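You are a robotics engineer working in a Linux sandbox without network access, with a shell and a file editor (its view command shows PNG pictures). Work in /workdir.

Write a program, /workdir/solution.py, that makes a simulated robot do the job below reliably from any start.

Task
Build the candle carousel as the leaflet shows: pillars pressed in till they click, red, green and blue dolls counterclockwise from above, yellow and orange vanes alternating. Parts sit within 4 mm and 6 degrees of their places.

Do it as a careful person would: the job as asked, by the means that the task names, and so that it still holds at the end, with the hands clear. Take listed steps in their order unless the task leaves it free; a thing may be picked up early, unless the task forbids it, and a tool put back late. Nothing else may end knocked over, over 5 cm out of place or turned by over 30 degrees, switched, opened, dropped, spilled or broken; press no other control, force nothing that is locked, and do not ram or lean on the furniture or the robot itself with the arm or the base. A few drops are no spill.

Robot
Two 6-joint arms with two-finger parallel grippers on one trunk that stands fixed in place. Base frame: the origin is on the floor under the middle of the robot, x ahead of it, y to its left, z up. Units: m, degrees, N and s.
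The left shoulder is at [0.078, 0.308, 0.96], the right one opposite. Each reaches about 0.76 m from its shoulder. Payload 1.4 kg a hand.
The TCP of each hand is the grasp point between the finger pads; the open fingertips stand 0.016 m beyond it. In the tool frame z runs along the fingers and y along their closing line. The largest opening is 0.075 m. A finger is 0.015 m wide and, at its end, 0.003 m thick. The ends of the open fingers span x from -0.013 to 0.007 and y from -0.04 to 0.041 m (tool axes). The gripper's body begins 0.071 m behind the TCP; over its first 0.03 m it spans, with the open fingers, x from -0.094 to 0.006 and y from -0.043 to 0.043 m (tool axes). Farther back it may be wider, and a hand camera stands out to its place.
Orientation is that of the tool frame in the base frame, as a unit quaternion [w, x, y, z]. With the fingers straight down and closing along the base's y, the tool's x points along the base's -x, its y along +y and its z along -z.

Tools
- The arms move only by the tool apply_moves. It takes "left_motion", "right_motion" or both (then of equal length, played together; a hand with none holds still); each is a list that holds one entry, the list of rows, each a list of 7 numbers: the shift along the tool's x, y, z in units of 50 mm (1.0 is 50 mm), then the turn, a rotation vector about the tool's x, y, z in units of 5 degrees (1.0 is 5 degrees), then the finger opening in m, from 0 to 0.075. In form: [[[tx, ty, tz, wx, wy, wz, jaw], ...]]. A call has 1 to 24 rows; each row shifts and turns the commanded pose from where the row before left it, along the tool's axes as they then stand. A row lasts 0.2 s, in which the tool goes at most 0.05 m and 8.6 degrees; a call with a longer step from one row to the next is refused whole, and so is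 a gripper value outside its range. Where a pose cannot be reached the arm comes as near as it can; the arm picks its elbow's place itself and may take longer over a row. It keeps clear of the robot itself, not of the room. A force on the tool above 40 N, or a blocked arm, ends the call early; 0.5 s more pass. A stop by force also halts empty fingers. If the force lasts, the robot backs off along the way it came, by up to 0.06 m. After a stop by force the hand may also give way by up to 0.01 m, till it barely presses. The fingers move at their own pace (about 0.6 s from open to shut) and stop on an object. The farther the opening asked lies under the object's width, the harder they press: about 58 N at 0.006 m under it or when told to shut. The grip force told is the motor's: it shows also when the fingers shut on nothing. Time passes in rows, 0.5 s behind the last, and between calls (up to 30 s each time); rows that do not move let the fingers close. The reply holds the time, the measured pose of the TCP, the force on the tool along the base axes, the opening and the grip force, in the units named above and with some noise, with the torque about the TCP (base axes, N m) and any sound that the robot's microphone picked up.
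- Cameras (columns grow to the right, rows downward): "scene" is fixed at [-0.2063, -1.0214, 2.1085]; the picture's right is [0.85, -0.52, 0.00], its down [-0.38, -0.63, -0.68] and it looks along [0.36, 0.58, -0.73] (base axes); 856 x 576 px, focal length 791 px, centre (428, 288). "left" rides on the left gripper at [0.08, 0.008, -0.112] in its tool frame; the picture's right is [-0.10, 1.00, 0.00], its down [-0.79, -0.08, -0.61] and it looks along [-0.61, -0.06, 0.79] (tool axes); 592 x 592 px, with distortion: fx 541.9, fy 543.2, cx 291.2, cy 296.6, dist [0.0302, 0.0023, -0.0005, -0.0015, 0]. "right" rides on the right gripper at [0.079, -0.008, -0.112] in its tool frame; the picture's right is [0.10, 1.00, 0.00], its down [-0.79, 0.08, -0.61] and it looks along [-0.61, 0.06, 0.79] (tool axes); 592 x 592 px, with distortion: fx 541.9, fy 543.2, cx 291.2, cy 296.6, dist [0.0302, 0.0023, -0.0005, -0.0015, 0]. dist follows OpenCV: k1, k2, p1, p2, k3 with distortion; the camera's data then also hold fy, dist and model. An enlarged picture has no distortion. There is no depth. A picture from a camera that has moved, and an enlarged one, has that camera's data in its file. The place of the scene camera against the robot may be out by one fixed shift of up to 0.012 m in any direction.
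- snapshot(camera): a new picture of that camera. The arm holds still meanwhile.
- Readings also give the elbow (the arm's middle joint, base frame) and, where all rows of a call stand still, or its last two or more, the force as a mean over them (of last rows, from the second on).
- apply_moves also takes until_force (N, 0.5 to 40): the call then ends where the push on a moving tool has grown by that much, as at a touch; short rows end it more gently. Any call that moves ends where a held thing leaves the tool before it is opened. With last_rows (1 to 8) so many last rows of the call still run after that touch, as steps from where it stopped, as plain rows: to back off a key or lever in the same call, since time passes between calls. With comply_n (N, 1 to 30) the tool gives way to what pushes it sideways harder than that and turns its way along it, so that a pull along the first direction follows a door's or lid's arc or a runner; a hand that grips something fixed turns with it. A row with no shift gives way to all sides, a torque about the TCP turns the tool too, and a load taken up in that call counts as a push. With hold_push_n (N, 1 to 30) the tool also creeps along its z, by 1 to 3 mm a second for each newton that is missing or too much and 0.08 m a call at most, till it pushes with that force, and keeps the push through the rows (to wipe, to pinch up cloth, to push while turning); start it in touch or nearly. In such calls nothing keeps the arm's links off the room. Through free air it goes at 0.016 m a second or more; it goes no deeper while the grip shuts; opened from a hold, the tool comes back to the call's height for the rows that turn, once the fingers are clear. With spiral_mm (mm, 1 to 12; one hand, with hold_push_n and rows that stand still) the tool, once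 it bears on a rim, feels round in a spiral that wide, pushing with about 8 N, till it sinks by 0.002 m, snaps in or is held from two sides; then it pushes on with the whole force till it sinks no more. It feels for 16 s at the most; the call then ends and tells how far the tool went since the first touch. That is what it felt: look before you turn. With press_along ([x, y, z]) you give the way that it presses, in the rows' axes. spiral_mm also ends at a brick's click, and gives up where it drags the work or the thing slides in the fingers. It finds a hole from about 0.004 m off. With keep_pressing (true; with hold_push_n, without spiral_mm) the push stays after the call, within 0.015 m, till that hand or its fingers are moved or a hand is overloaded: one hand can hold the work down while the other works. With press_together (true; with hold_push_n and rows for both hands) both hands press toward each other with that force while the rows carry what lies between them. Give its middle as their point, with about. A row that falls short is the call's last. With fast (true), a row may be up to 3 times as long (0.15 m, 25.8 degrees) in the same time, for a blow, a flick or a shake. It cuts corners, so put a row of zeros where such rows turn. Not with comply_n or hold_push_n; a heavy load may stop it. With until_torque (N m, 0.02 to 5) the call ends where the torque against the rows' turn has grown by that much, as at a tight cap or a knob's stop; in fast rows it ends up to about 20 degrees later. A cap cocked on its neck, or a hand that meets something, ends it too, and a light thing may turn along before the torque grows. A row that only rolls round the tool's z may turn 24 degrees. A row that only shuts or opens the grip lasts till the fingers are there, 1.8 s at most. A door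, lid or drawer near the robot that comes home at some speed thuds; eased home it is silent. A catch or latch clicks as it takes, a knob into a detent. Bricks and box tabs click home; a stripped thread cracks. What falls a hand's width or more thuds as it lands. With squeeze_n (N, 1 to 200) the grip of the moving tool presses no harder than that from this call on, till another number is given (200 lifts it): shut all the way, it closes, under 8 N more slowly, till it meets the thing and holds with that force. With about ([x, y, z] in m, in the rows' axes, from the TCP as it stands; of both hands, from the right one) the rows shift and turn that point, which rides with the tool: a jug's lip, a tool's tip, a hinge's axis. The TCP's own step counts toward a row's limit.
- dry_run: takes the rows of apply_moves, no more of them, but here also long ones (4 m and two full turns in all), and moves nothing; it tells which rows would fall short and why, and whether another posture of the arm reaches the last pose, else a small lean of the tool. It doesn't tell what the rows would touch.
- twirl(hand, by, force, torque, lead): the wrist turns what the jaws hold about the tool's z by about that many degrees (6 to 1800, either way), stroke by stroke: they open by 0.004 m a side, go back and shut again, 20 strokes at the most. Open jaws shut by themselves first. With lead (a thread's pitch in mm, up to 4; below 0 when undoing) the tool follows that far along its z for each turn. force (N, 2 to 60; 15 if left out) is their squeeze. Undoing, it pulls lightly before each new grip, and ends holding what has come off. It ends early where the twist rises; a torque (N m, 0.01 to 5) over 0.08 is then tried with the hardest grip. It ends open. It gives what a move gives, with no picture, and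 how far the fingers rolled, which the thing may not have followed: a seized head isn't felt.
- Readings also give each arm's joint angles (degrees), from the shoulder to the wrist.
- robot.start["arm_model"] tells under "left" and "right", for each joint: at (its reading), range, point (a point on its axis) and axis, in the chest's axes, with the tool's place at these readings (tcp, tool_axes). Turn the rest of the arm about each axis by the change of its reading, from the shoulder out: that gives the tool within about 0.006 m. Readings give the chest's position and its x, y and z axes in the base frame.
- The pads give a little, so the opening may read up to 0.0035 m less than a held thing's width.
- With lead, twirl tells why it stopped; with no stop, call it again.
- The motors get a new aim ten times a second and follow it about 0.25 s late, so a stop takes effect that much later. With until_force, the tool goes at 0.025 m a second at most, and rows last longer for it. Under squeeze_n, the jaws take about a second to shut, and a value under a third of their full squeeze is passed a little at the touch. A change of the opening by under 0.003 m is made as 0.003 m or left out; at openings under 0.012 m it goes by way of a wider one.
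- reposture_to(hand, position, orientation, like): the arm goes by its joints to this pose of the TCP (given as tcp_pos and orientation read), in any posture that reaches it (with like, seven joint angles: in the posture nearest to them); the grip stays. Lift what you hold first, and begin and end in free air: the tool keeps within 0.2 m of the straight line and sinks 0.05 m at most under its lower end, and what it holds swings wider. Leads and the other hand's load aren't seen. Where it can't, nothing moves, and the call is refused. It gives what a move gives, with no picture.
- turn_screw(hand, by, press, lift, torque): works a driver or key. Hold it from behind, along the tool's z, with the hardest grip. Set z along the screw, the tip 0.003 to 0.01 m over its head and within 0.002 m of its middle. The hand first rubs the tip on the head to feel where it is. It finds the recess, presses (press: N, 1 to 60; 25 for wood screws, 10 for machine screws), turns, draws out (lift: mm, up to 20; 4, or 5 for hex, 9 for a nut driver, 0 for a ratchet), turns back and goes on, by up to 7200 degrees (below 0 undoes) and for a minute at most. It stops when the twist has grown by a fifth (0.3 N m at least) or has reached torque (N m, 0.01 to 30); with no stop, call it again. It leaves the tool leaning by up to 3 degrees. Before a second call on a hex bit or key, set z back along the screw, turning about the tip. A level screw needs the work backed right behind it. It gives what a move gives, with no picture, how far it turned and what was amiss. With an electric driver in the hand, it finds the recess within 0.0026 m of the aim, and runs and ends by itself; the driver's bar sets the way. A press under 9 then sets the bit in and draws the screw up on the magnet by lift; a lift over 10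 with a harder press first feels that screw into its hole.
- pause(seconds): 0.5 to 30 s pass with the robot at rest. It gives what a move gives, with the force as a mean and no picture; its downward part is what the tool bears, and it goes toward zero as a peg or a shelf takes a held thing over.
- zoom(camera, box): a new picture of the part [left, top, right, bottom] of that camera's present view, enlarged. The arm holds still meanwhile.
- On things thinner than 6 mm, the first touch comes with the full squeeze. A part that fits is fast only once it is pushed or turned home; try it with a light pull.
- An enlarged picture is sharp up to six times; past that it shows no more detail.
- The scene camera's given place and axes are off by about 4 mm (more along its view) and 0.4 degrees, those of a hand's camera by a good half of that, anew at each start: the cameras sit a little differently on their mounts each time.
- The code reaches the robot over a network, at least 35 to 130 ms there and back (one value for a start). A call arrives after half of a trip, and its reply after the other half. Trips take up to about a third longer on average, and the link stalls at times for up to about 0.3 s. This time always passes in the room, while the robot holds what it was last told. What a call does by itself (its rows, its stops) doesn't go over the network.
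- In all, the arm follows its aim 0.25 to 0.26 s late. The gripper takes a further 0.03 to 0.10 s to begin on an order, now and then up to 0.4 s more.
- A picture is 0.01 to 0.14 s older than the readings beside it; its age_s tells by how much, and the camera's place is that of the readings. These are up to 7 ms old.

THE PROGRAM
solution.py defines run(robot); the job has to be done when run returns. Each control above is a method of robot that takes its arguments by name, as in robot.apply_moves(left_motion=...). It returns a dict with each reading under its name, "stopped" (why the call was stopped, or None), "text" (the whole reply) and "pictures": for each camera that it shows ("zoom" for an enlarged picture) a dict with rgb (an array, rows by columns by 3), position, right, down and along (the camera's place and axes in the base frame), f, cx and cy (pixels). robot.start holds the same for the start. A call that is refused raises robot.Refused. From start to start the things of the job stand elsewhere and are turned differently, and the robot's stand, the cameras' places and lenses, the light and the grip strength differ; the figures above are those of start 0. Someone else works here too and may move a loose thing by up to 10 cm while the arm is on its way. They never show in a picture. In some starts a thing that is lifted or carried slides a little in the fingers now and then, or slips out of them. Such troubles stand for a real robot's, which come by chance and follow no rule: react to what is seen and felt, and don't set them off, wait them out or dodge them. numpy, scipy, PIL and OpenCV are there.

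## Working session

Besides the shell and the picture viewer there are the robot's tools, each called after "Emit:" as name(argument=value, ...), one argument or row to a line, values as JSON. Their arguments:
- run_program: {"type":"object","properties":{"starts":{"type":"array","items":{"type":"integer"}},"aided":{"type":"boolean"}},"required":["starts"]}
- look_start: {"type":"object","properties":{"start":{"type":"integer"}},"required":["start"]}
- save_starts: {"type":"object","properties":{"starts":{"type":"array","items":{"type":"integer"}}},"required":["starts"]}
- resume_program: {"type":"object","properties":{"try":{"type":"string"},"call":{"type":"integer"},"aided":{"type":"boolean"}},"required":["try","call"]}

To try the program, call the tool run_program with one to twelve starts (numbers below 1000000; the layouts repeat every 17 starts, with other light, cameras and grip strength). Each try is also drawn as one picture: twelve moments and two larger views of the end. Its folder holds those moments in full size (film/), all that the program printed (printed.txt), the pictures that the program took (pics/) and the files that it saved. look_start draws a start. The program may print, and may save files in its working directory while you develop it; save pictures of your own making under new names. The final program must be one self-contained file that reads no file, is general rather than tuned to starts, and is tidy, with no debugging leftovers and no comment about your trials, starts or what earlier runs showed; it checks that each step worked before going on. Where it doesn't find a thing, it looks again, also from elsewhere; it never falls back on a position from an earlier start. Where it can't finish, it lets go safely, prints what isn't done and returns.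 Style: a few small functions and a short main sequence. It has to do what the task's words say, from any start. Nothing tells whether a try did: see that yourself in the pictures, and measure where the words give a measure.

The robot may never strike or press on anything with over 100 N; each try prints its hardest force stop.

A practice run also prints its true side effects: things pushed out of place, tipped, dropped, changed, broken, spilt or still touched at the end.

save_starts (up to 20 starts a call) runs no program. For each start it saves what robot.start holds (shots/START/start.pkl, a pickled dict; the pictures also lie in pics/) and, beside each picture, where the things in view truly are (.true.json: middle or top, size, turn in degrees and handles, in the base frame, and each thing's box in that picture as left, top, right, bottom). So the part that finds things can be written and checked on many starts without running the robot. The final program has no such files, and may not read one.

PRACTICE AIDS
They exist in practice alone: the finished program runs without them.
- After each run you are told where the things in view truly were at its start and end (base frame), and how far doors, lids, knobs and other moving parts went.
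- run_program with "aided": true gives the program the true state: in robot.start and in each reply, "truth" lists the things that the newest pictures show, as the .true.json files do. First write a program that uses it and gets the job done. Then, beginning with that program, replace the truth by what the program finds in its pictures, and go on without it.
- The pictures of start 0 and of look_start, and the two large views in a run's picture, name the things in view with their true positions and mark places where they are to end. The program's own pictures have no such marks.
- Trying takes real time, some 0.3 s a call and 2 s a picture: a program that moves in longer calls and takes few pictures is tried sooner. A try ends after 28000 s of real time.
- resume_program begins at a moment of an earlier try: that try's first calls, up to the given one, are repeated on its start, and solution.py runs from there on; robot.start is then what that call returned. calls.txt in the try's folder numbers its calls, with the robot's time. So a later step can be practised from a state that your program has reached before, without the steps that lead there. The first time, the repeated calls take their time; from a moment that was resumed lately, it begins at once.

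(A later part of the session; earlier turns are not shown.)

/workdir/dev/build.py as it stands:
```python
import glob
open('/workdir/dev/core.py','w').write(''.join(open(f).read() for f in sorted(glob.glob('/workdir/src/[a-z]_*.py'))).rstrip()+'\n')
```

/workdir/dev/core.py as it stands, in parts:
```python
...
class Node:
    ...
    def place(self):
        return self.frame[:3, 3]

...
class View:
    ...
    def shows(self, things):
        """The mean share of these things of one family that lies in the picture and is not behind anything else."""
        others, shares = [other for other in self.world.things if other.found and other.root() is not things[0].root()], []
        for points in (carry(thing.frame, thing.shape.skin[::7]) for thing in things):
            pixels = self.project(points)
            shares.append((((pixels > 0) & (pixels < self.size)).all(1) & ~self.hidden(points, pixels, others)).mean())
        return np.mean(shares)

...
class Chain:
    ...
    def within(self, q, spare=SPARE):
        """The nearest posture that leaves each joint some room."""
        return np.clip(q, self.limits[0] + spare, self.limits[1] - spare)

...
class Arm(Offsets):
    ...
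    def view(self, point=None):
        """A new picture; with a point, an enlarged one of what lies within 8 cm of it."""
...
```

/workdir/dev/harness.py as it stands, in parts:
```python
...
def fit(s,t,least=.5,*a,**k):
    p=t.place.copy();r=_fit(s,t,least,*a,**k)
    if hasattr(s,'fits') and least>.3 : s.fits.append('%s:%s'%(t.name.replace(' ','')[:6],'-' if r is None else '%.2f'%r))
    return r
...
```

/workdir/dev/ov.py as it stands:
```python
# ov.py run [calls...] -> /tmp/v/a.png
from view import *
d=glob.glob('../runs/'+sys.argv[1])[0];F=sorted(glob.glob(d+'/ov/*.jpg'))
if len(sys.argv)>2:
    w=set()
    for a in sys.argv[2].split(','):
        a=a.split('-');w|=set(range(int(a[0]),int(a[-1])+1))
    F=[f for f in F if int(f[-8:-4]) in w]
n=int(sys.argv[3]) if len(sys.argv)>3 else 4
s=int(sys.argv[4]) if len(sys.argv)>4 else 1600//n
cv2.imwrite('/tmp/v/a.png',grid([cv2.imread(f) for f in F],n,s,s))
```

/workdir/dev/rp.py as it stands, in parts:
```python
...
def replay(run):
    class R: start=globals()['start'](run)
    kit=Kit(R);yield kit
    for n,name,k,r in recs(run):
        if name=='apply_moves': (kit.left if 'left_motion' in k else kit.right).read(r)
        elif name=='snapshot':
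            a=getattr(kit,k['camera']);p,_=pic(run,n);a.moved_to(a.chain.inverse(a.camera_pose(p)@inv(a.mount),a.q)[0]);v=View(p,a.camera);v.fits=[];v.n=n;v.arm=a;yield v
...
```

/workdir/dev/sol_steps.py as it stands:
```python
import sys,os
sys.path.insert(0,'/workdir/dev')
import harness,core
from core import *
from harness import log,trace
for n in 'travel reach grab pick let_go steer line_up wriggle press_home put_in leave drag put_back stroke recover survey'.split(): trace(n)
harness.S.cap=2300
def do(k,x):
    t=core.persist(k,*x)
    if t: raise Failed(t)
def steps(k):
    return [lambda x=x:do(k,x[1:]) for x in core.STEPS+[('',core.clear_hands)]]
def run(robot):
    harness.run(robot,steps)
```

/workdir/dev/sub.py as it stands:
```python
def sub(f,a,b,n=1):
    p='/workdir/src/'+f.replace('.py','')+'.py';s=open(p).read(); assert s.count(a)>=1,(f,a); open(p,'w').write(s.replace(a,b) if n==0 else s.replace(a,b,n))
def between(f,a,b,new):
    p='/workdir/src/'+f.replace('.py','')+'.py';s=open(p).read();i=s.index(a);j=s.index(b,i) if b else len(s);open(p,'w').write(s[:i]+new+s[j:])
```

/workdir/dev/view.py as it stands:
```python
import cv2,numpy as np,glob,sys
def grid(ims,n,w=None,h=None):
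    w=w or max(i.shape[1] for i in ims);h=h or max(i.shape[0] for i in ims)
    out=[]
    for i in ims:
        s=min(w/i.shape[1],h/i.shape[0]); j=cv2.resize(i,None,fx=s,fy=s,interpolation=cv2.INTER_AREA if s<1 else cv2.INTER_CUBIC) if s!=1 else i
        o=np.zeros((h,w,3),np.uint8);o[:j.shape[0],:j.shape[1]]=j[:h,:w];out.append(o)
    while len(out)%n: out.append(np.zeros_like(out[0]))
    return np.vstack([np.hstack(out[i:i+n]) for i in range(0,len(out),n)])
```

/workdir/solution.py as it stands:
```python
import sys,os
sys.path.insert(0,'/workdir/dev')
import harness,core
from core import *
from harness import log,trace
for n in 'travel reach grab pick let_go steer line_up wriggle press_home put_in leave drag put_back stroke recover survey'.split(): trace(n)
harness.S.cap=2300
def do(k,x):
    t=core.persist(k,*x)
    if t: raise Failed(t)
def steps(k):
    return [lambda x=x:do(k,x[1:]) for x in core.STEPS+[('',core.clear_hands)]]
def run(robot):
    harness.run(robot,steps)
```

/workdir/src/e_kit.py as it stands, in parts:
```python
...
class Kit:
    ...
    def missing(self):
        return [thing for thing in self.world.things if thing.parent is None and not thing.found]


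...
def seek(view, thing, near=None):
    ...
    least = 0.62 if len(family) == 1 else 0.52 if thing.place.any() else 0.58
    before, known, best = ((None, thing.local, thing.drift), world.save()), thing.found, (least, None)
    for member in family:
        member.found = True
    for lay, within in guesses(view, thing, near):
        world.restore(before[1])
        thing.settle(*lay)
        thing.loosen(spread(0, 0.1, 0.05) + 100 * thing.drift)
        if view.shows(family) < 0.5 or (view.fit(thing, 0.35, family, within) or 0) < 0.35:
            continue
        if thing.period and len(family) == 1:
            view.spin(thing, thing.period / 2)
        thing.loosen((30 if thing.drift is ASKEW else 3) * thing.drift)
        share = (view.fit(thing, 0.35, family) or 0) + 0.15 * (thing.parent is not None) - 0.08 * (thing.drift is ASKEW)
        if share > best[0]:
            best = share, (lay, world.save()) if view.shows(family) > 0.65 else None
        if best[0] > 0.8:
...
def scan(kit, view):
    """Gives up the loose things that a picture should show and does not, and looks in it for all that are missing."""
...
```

```bash
cd /workdir/dev; python3 surv.py 028 027 2>&1 | cut -c1-230; sed -n 1,60p dry.py
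```

```text
028_start510  n6 err [3, 3, 2, 3, 3, 2, 2, 2] miss [] ba0.84 br0.94 ho0.75 br0.93 ba0.83 ra0.69 hy -0 11s
028_start511  n6 err [6, 9, 11, 10, 9, 7, 4, 5, 6, 99] miss [] ba0.83 br0.95 ho0.75 br0.93 ba0.78 ra0.69 hy -1 11s
028_start512  n6 err [7, 8, 6, 3, 6, 8, 9, 11, 7] miss [] ba0.82 br0.92 ho0.77 br0.92 ba0.82 ra0.65 hy -1 10s
028_start513  n12 err [4, 6, 7, 5, 6, 6, 4, 3, 3, 96] miss [] ba0.82 br0.93 ho0.70 br0.91 ba0.82 ra0.69 ba0.82 ho0.71 ra0.69 hy -1 14s
028_start514  n6 err [12, 14, 15, 12, 14, 13, 10, 9, 8, 164] miss [] ba0.81 br0.94 ho0.79 br0.93 ba0.83 ra0.67 hy -1 10s
028_start518  n12 err [6, 9, 9, 6, 7, 7, 8, 9, 109, 9] miss [] ba0.83 br0.93 ho0.74 br0.93 ba0.84 ra0.69 ba0.82 br0.92 ba0.83 ra0.69 hy 1 16s
028_start519  n6 err [5, 5, 6, 6, 5, 4, 3, 3, 3] miss [] ba0.80 br0.92 ho0.72 br0.92 ba0.85 ra0.68 hy 0 10s
028_start522  n6 err [9, 12, 14, 9, 11, 10, 10, 12, 9] miss [] ba0.80 br0.92 ho0.70 br0.89 ba0.85 ra0.70 hy -1 12s
028_start524  n6 err [5, 5, 3, 4, 3, 4, 7, 7, 7, 92] miss [] ba0.85 br0.93 ho0.78 br0.92 ba0.83 ra0.67 hy -0 11s
028_start525  n6 err [8, 8, 9, 9, 8, 5, 4, 3, 3] miss [] ba0.85 br0.94 ho0.75 br0.93 ba0.82 ra0.69 hy -0 12s
028_start526  n6 err [5, 9, 9, 7, 6, 7, 7, 7, 143, 8] miss [] ba0.84 br0.93 ho0.77 br0.91 ba0.83 ra0.68 hy 1 9s
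028_start541  n12 err [6, 5, 3, 5, 4, 5, 7, 94] miss ['tea light', 'tea light'] ba0.85 br0.93 ho0.76 br0.93 ba0.81 ra0.67 br0.87 hy -0 15s
027_start344  n6 err [13, 14, 15, 13, 15, 14, 10, 9, 8, 163] miss [] ba0.85 br0.94 ho0.79 br0.94 ba0.85 ra0.69 hy -1 11s
027_start345  n6 err [9, 11, 8, 10, 9, 12, 10, 15, 13] miss [] ba0.84 br0.94 ho0.74 br0.93 ba0.82 ra0.67 hy -1 11s
027_start346  n6 err [2, 2, 2, 2, 2, 2, 2, 2, 3, 102] miss [] ba0.81 br0.93 ho0.76 ba0.84 ra0.69 hy -1 11s
027_start347  n6 err [10, 10, 10, 10, 9, 10, 9, 9, 104, 9] miss [] ba0.82 br0.94 ho0.73 br0.93 ba0.86 ra0.67 hy -0 11s
027_start348  n6 err [2, 3, 3, 2, 2, 2, 2, 3, 2, 112] miss [] ba0.83 br0.95 ho0.73 br0.94 ba0.83 ra0.70 hy 1 11s
027_start350  n6 err [15, 18, 20, 16, 17, 17, 12, 88, 14, 12] miss [] ba0.82 br0.93 ho0.76 br0.93 ba0.84 ra0.69 hy 0 11s
027_start351  n6 err [4, 5, 8, 6, 5, 8, 6, 8, 9] miss [] ba0.85 br0.94 ho0.75 br0.93 ba0.83 ra0.70 hy -1 10s
027_start353  n6 err [4, 6, 7, 5, 6, 5, 5, 4, 4, 212] miss [] ba0.83 br0.94 ho0.75 br0.93 ba0.86 ra0.70 hy 0 11s
mean of medians 7.4
"""kinematic dry run of the whole build: dry.py seeds..."""
from rp import *
import core as c
def truth(k,s,rng,move):
    T={(t['name'],tuple(t['centre'])):t for f in glob.glob(f'../shots/{s}/pics/*.true.json') for t in json.load(open(f))['things']};T=list(T.values())
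    g=lambda n:[t for t in T if n in t['name']]
    def far(p):
        o=[]
        for t in T:
            l=carry(inv(spot(t['centre'][0]*1e3,t['centre'][1]*1e3,0,t['yaw'])),np.r_[p,0])[:2]
            if 'turntable' in t['name']: o.append(np.linalg.norm(np.maximum(np.abs(l-[.065,0])-[.115,.03],0)))
            o.append(np.linalg.norm(l)-t['size'][0]/2 if abs(t['size'][0]-t['size'][1])<.003 else np.linalg.norm(np.maximum(np.abs(l)-np.array(t['size'][:2])/2,0)))
        return min(o)
    for n,cnt,lo,hi,r in(('red carousel doll',1,(.45,.19),(.6,.3),.04),('blue carousel doll',1,(.45,.19),(.6,.3),.04),('tea light',4,(.51,-.3),(.66,-.11),.045),('rotor hub',1,(.55,.36),(.66,.49),.06)):
        while len(g(n))<cnt:
            p=rng.uniform(lo,hi);r*=.999
            if far(p)>r: T.append(dict(name=n,centre=[*p,.75],size=[.03,.03,.03],yaw=0))
    off=rng.normal(0,4,2)
    P=lambda t:spot(t['centre'][0]*1e3+off[0],t['centre'][1]*1e3+off[1],740,t['yaw'])
    for t,n in [(k.base,'base'),(k.bridge,'bridge'),(k.hub,'hub'),(k.holder,'turntable')]+[(d,d.name.split()[0]+' carousel doll') for d in k.dolls]: t.local=P(g(n)[0])
    assert len(g('tea'))==4 and len(g('vane'))==6,(len(g('tea')),len(g('vane')))
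    for l,t in zip(k.lights,g('tea')): l.local=P(t)
    V=sorted(g('vane'),key=lambda t:-t['centre'][1]);R=np.array([(P(t)@spot(-39.5,0,0))[:3,3] for t in V]);d=R[0]-R[-1]
    k.rack.local=pose(R.mean(0),UP*(np.arctan2(d[1],d[0])-np.pi/2))
    k.tints=np.array([100. if 'yellow' in t['name'] else -100. for t in V])
    for t in k.world.things: t.found=True
LOG=[]
def follow(s,postures,force=None):
    s.q=s.aim=np.array(postures[-1])-s.bias.local-s.local;s.rows+=len(postures)+4;return True
def set_jaw(s,o,**k):
    s.jaw=s.gap=o
    for f,side in zip(s.fingers,(-1,1)): f.local=pose([0,side*o/2,0])
def grab(a,part,grip): set_jaw(a,grip.width)
Arm.follow=follow;Arm.set_jaw=set_jaw;Arm.rows=0;c.grab=grab;c.look=lambda *a,**k:None;c.press_home=lambda *a:None;c.refit=lambda *a:True
_ease_in=c.ease_in
def ease_in(arm,part,seat,aside):
    c.line_up(arm,part,seat,aside);arm.glide(seat.facing(part.frame)@inv(part.local));return True
c.ease_in=ease_in
_drag=c.drag
def drag(arm,thing,way,force=0):
    _drag(arm,thing,way,force);LOG.append('drag')
    thing.correct(np.r_[RNG.normal(0,.004,2)*(thing.parent is None),0,0,0,RNG.normal(0,3*DEG)*(not arm.held)])
c.drag=drag
_leave=c.leave
def leave(arm,part,seat):
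    _leave(arm,part,seat)
    if part.shape in(HUB,TURNTABLE): part.correct(np.r_[np.zeros(5),RNG.uniform(-1,1)])
c.leave=leave
_cg=c.choose_grasp
def lg(*a,**k):
    if a[0]=='  plan': LOG.append('%s%.0f'%('-' if a[1] is None else 'LR'[a[1][0]],a[2])+('' if a[1] is None else 't%d'%a[1][3]))
c.log=lg
def one(seed):
    global RNG
    s=seed%17;RNG=np.random.default_rng(seed);LOG.clear()
    class R: start=pickle.load(open(f'../shots/{s}/start.pkl','rb'))
    k=Kit(R)
    for a in k.arms: a.bias.local=RNG.multivariate_normal(np.zeros(6),k.world.cov[a.bias.terms,a.bias.terms])*.8
    c.survey=lambda k:truth(k,s,RNG,0)
    L=[x[1:] for x in c.STEPS]
```

```bash
cd /workdir/dev; python3 brief.py 028_start541 | head -3 | cut -c1-300; grep fits ../runs/028_start541/log.txt | head -20 | sed 's/\(holder\|rack\|bridge\|hub\|base\|reddol\|greend\|bluedo\|vane\|pillar\|turnta\|finger\):[-0-9.]* *//g' | cut -c1-250; python3 ov.py 028_start541 10-14,22-28 3 560; (timeout 550 python3 dry.py 0 5 2>&1 | cut -c1-600) 
```

```text
== 028_start541
 ck1@15 30s: NOTE tints [138. -125. -103. -133. 124. 123.]
 ck2@50 68s: STE togo [2.4 -77. -0.] 85.9 gap 8.2 togo [3.4 10.6 0.] 9.5 gap 8.2 togo [-3. 5.3 -0.] 3.1
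   4    7.9     fits tealig:0.75 tealig:0.75 tealig:0.62 tealig:0.60 tealig:0.24 tealig:0.65 tealig:0.65 tealig:0.23 tealig:0.22 tealig:0.23 tealig:0.15 tealig:0.11 tealig:0.23 tealig:0.15 tealig:0.11
   6   13.5     fits tealig:0.31 tealig:0.06 tealig:0.26 tealig:0.31 tealig:0.06 tealig:0.26
   8   18.3     fits tealig:0.01 tealig:0.30 tealig:0.19 tealig:0.01 tealig:0.30 tealig:0.19
  10   23.3     fits tealig:0.75 tealig:- tealig:0.15 tealig:0.21 tealig:0.28 tealig:0.15 tealig:0.21 tealig:0.28
  12   26.8     fits tealig:0.74 tealig:0.73 tealig:0.75 tealig:0.72 tealig:0.72 tealig:0.74 tealig:0.74 tealig:0.15 tealig:0.71 tealig:0.72 tealig:0.14 tealig:0.27
  14   30.5   fits tealig:0.75 tealig:0.61 tealig:0.77 tealig:0.59
  17   38.1      fits tealig:0.78 
  19   41.1      fits tealig:0.77 
  21   43.5      fits tealig:0.81 
  23   46.2      fits tealig:0.82 
  30   63.8       fits 
  34   76.1      fits tealig:0.82 
  36   79.2      fits 
  38   81.6      fits 
  40   84.2      fits 
  43   88.6      fits 
  49   99.4   fits 
  54  111.6     fits 
  56  114.7     fits 
  58  117.1     fits 
0 |be |ba drag |tu L11t3 |do L9t9 |do drag L9t10 |do drag L9t10 |pi L11t0 |pi L10t6 |li R8t2 L8t8 |li R7t8 |li R8t2 |li R10t7 |br --1 drag L9t5 L9t5 |hu L11t5 |va R7t8 drag |va R3t8 drag |va R3t8 drag |va R3t8 drag |va R3t8 drag |va R3t8 44s
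5 |be |ba drag |tu L11t4 |do L9t9 |do drag L9t9 |do drag L8t9 |pi L11t0 |pi L10t6 |li L8t9 L6t8 |li R8t8 |li R7t3 |li R10t7 |br L5t7 L5t7 |hu L11t5 |va R8t7 drag |va R3t8 drag |va R3t8 drag |va R3t8 drag |va R2t9 drag |va R3t8 41s
```

View /tmp/v/a.png

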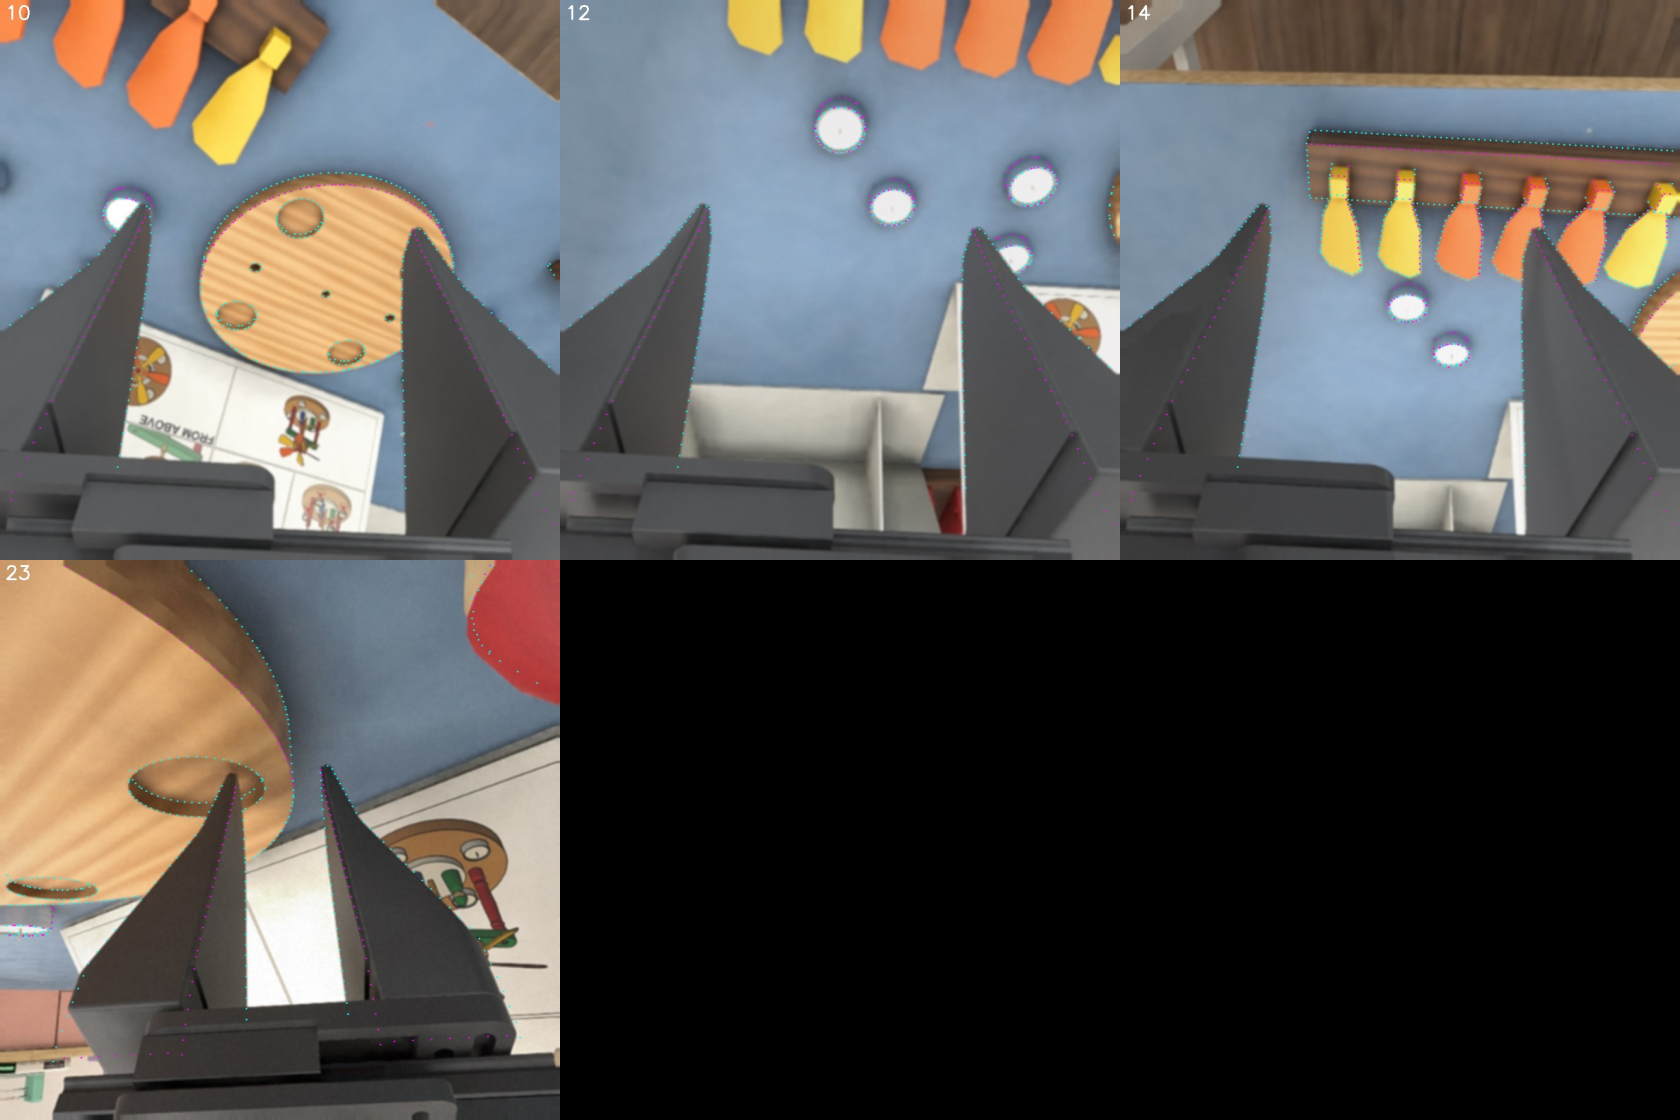

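```bash
cd /workdir/dev; cat > t76.py <<'E'
from rp import *
it=replay(sys.argv[1]);kit=next(it)
for v in it:
    v.fit(v.arm.fingers[0],0.65,v.arm.fingers);scan(kit,v)
    print(v.n,[t.name for t in kit.missing()],' '.join(f[7:] for f in v.fits if f.startswith('tea')),[np.round(l.place[:2]*1e3) for l in kit.lights])
    if v.n>=int(sys.argv[2]): break
E
python3 t76.py 028_start541 23
```

```text
4 ['holder', 'rack', 'bridge', 'hub', 'green doll', 'tea light', 'tea light', 'tea light'] 0.76 0.75 0.65 0.66 0.24 0.64 0.60 0.21 0.17 0.64 0.60 0.21 0.17 0.64 0.60 0.21 0.17 [array([ 572., -146.]), array([0., 0.]), array([0., 0.]), array([0., 0.])]
6 ['holder', 'rack', 'tea light', 'tea light', 'tea light'] 0.07 0.21 0.29 0.07 0.21 0.29 0.07 0.21 0.29 [array([ 571., -145.]), array([0., 0.]), array([0., 0.]), array([0., 0.])]
8 ['rack', 'tea light', 'tea light', 'tea light'] 0.02 0.28 0.21 0.02 0.28 0.21 0.02 0.28 0.21 [array([ 572., -145.]), array([0., 0.]), array([0., 0.]), array([0., 0.])]
10 ['rack', 'tea light', 'tea light', 'tea light'] 0.75 0.17 0.22 0.27 0.17 0.22 0.27 0.17 0.22 0.27 [array([ 572., -144.]), array([0., 0.]), array([0., 0.]), array([0., 0.])]
12 ['rack', 'tea light', 'tea light'] 0.74 0.73 0.74 0.71 0.75 0.75 0.72 0.73 0.73 0.72 0.73 0.74 0.17 0.73 0.72 0.73 0.74 0.17 [array([ 568., -148.]), array([ 525., -311.]), array([0., 0.]), array([0., 0.])]
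14 ['tea light', 'tea light'] 0.77 0.76 0.58 0.59 0.18 0.27 0.58 0.59 0.18 0.27 [array([ 567., -148.]), array([ 524., -311.]), array([0., 0.]), array([0., 0.])]
17 ['tea light', 'tea light'] 0.13 0.10 0.20 0.13 0.10 0.20 [array([ 567., -149.]), array([ 524., -311.]), array([0., 0.]), array([0., 0.])]
19 ['tea light', 'tea light'] 0.08 0.54 0.58 0.21 0.08 0.54 0.58 0.21 [array([ 567., -149.]), array([ 524., -311.]), array([0., 0.]), array([0., 0.])]
21 ['tea light', 'tea light'] 0.10 0.18 0.11 0.10 0.18 0.11 [array([ 567., -149.]), array([ 524., -311.]), array([0., 0.]), array([0., 0.])]
23 ['tea light', 'tea light'] 0.51 0.48 0.09 0.20 0.51 0.48 0.09 0.20 [array([ 567., -149.]), array([ 524., -311.]), array([0., 0.]), array([0., 0.])]
```

```bash
cd /workdir/dev; python3 - <<'E'
from sub import *
sub('e_kit','if view.shows(family) < 0.5 or','if view.shows(family) < 0.7 - min(20 * within[0], 0.2) or')
sub('e_kit','if view.shows(family) < 0.7 - min(20 * within[0], 0.2) or','if view.shows(family) < (0.5 if thing.slip > 10 else 0.68) or')
E
python3 build.py; python3 surv.py 028 026 2>&1 | cut -c1-130; cp sol_steps.py ../solution.py
```

```text
028_start510  n6 err [3, 3, 2, 3, 3, 2, 2, 2] miss [] ba0.84 br0.94 ho0.75 br0.93 ba0.83 ra0.69 hy -0 10s
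028_start511  n6 err [6, 9, 11, 10, 9, 7, 4, 5, 6, 99] miss [] ba0.83 br0.95 ho0.75 br0.93 ba0.78 ra0.69 hy -1 11s
028_start512  n6 err [7, 8, 6, 3, 6, 8, 9, 11, 7] miss [] ba0.82 br0.92 ho0.77 br0.92 ba0.82 ra0.65 hy -1 10s
028_start513  n12 err [4, 6, 7, 5, 6, 6, 4, 3, 3, 96] miss [] ba0.82 br0.93 ho0.70 br0.91 ba0.82 ra0.69 ba0.82 ho0.71 ra0.69 hy -1
028_start514  n6 err [12, 14, 15, 12, 14, 13, 10, 9, 8, 164] miss [] ba0.81 br0.94 ho0.79 br0.93 ba0.83 ra0.67 hy -1 10s
028_start518  n12 err [6, 9, 9, 6, 7, 7, 8, 9, 109, 9] miss [] ba0.83 br0.93 ho0.74 br0.93 ba0.84 ra0.69 ba0.82 br0.92 ba0.83 ra0.
028_start519  n6 err [4, 5, 5, 6, 5, 4, 3, 3, 3] miss [] ba0.80 br0.92 ho0.72 br0.92 ba0.85 ra0.68 hy 0 10s
028_start522  n6 err [9, 12, 14, 9, 11, 10, 10, 12, 9] miss [] ba0.80 br0.92 ho0.70 br0.89 ba0.85 ra0.70 hy -1 12s
028_start524  n6 err [5, 5, 3, 4, 3, 4, 7, 7, 7, 92] miss [] ba0.85 br0.93 ho0.78 br0.92 ba0.83 ra0.67 hy -0 11s
028_start525  n6 err [8, 8, 9, 9, 8, 5, 4, 3, 3] miss [] ba0.85 br0.94 ho0.75 br0.93 ba0.82 ra0.69 hy -0 12s
028_start526  n6 err [5, 9, 9, 7, 6, 7, 7, 7, 143, 8] miss [] ba0.84 br0.93 ho0.77 br0.91 ba0.83 ra0.68 hy 1 9s
028_start541  n12 err [6, 5, 4, 5, 4, 5, 8, 94, 9] miss ['tea light'] ba0.85 br0.93 ho0.76 br0.93 ba0.81 ra0.67 br0.88 hy -0 14s
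mean of medians 7.0
```

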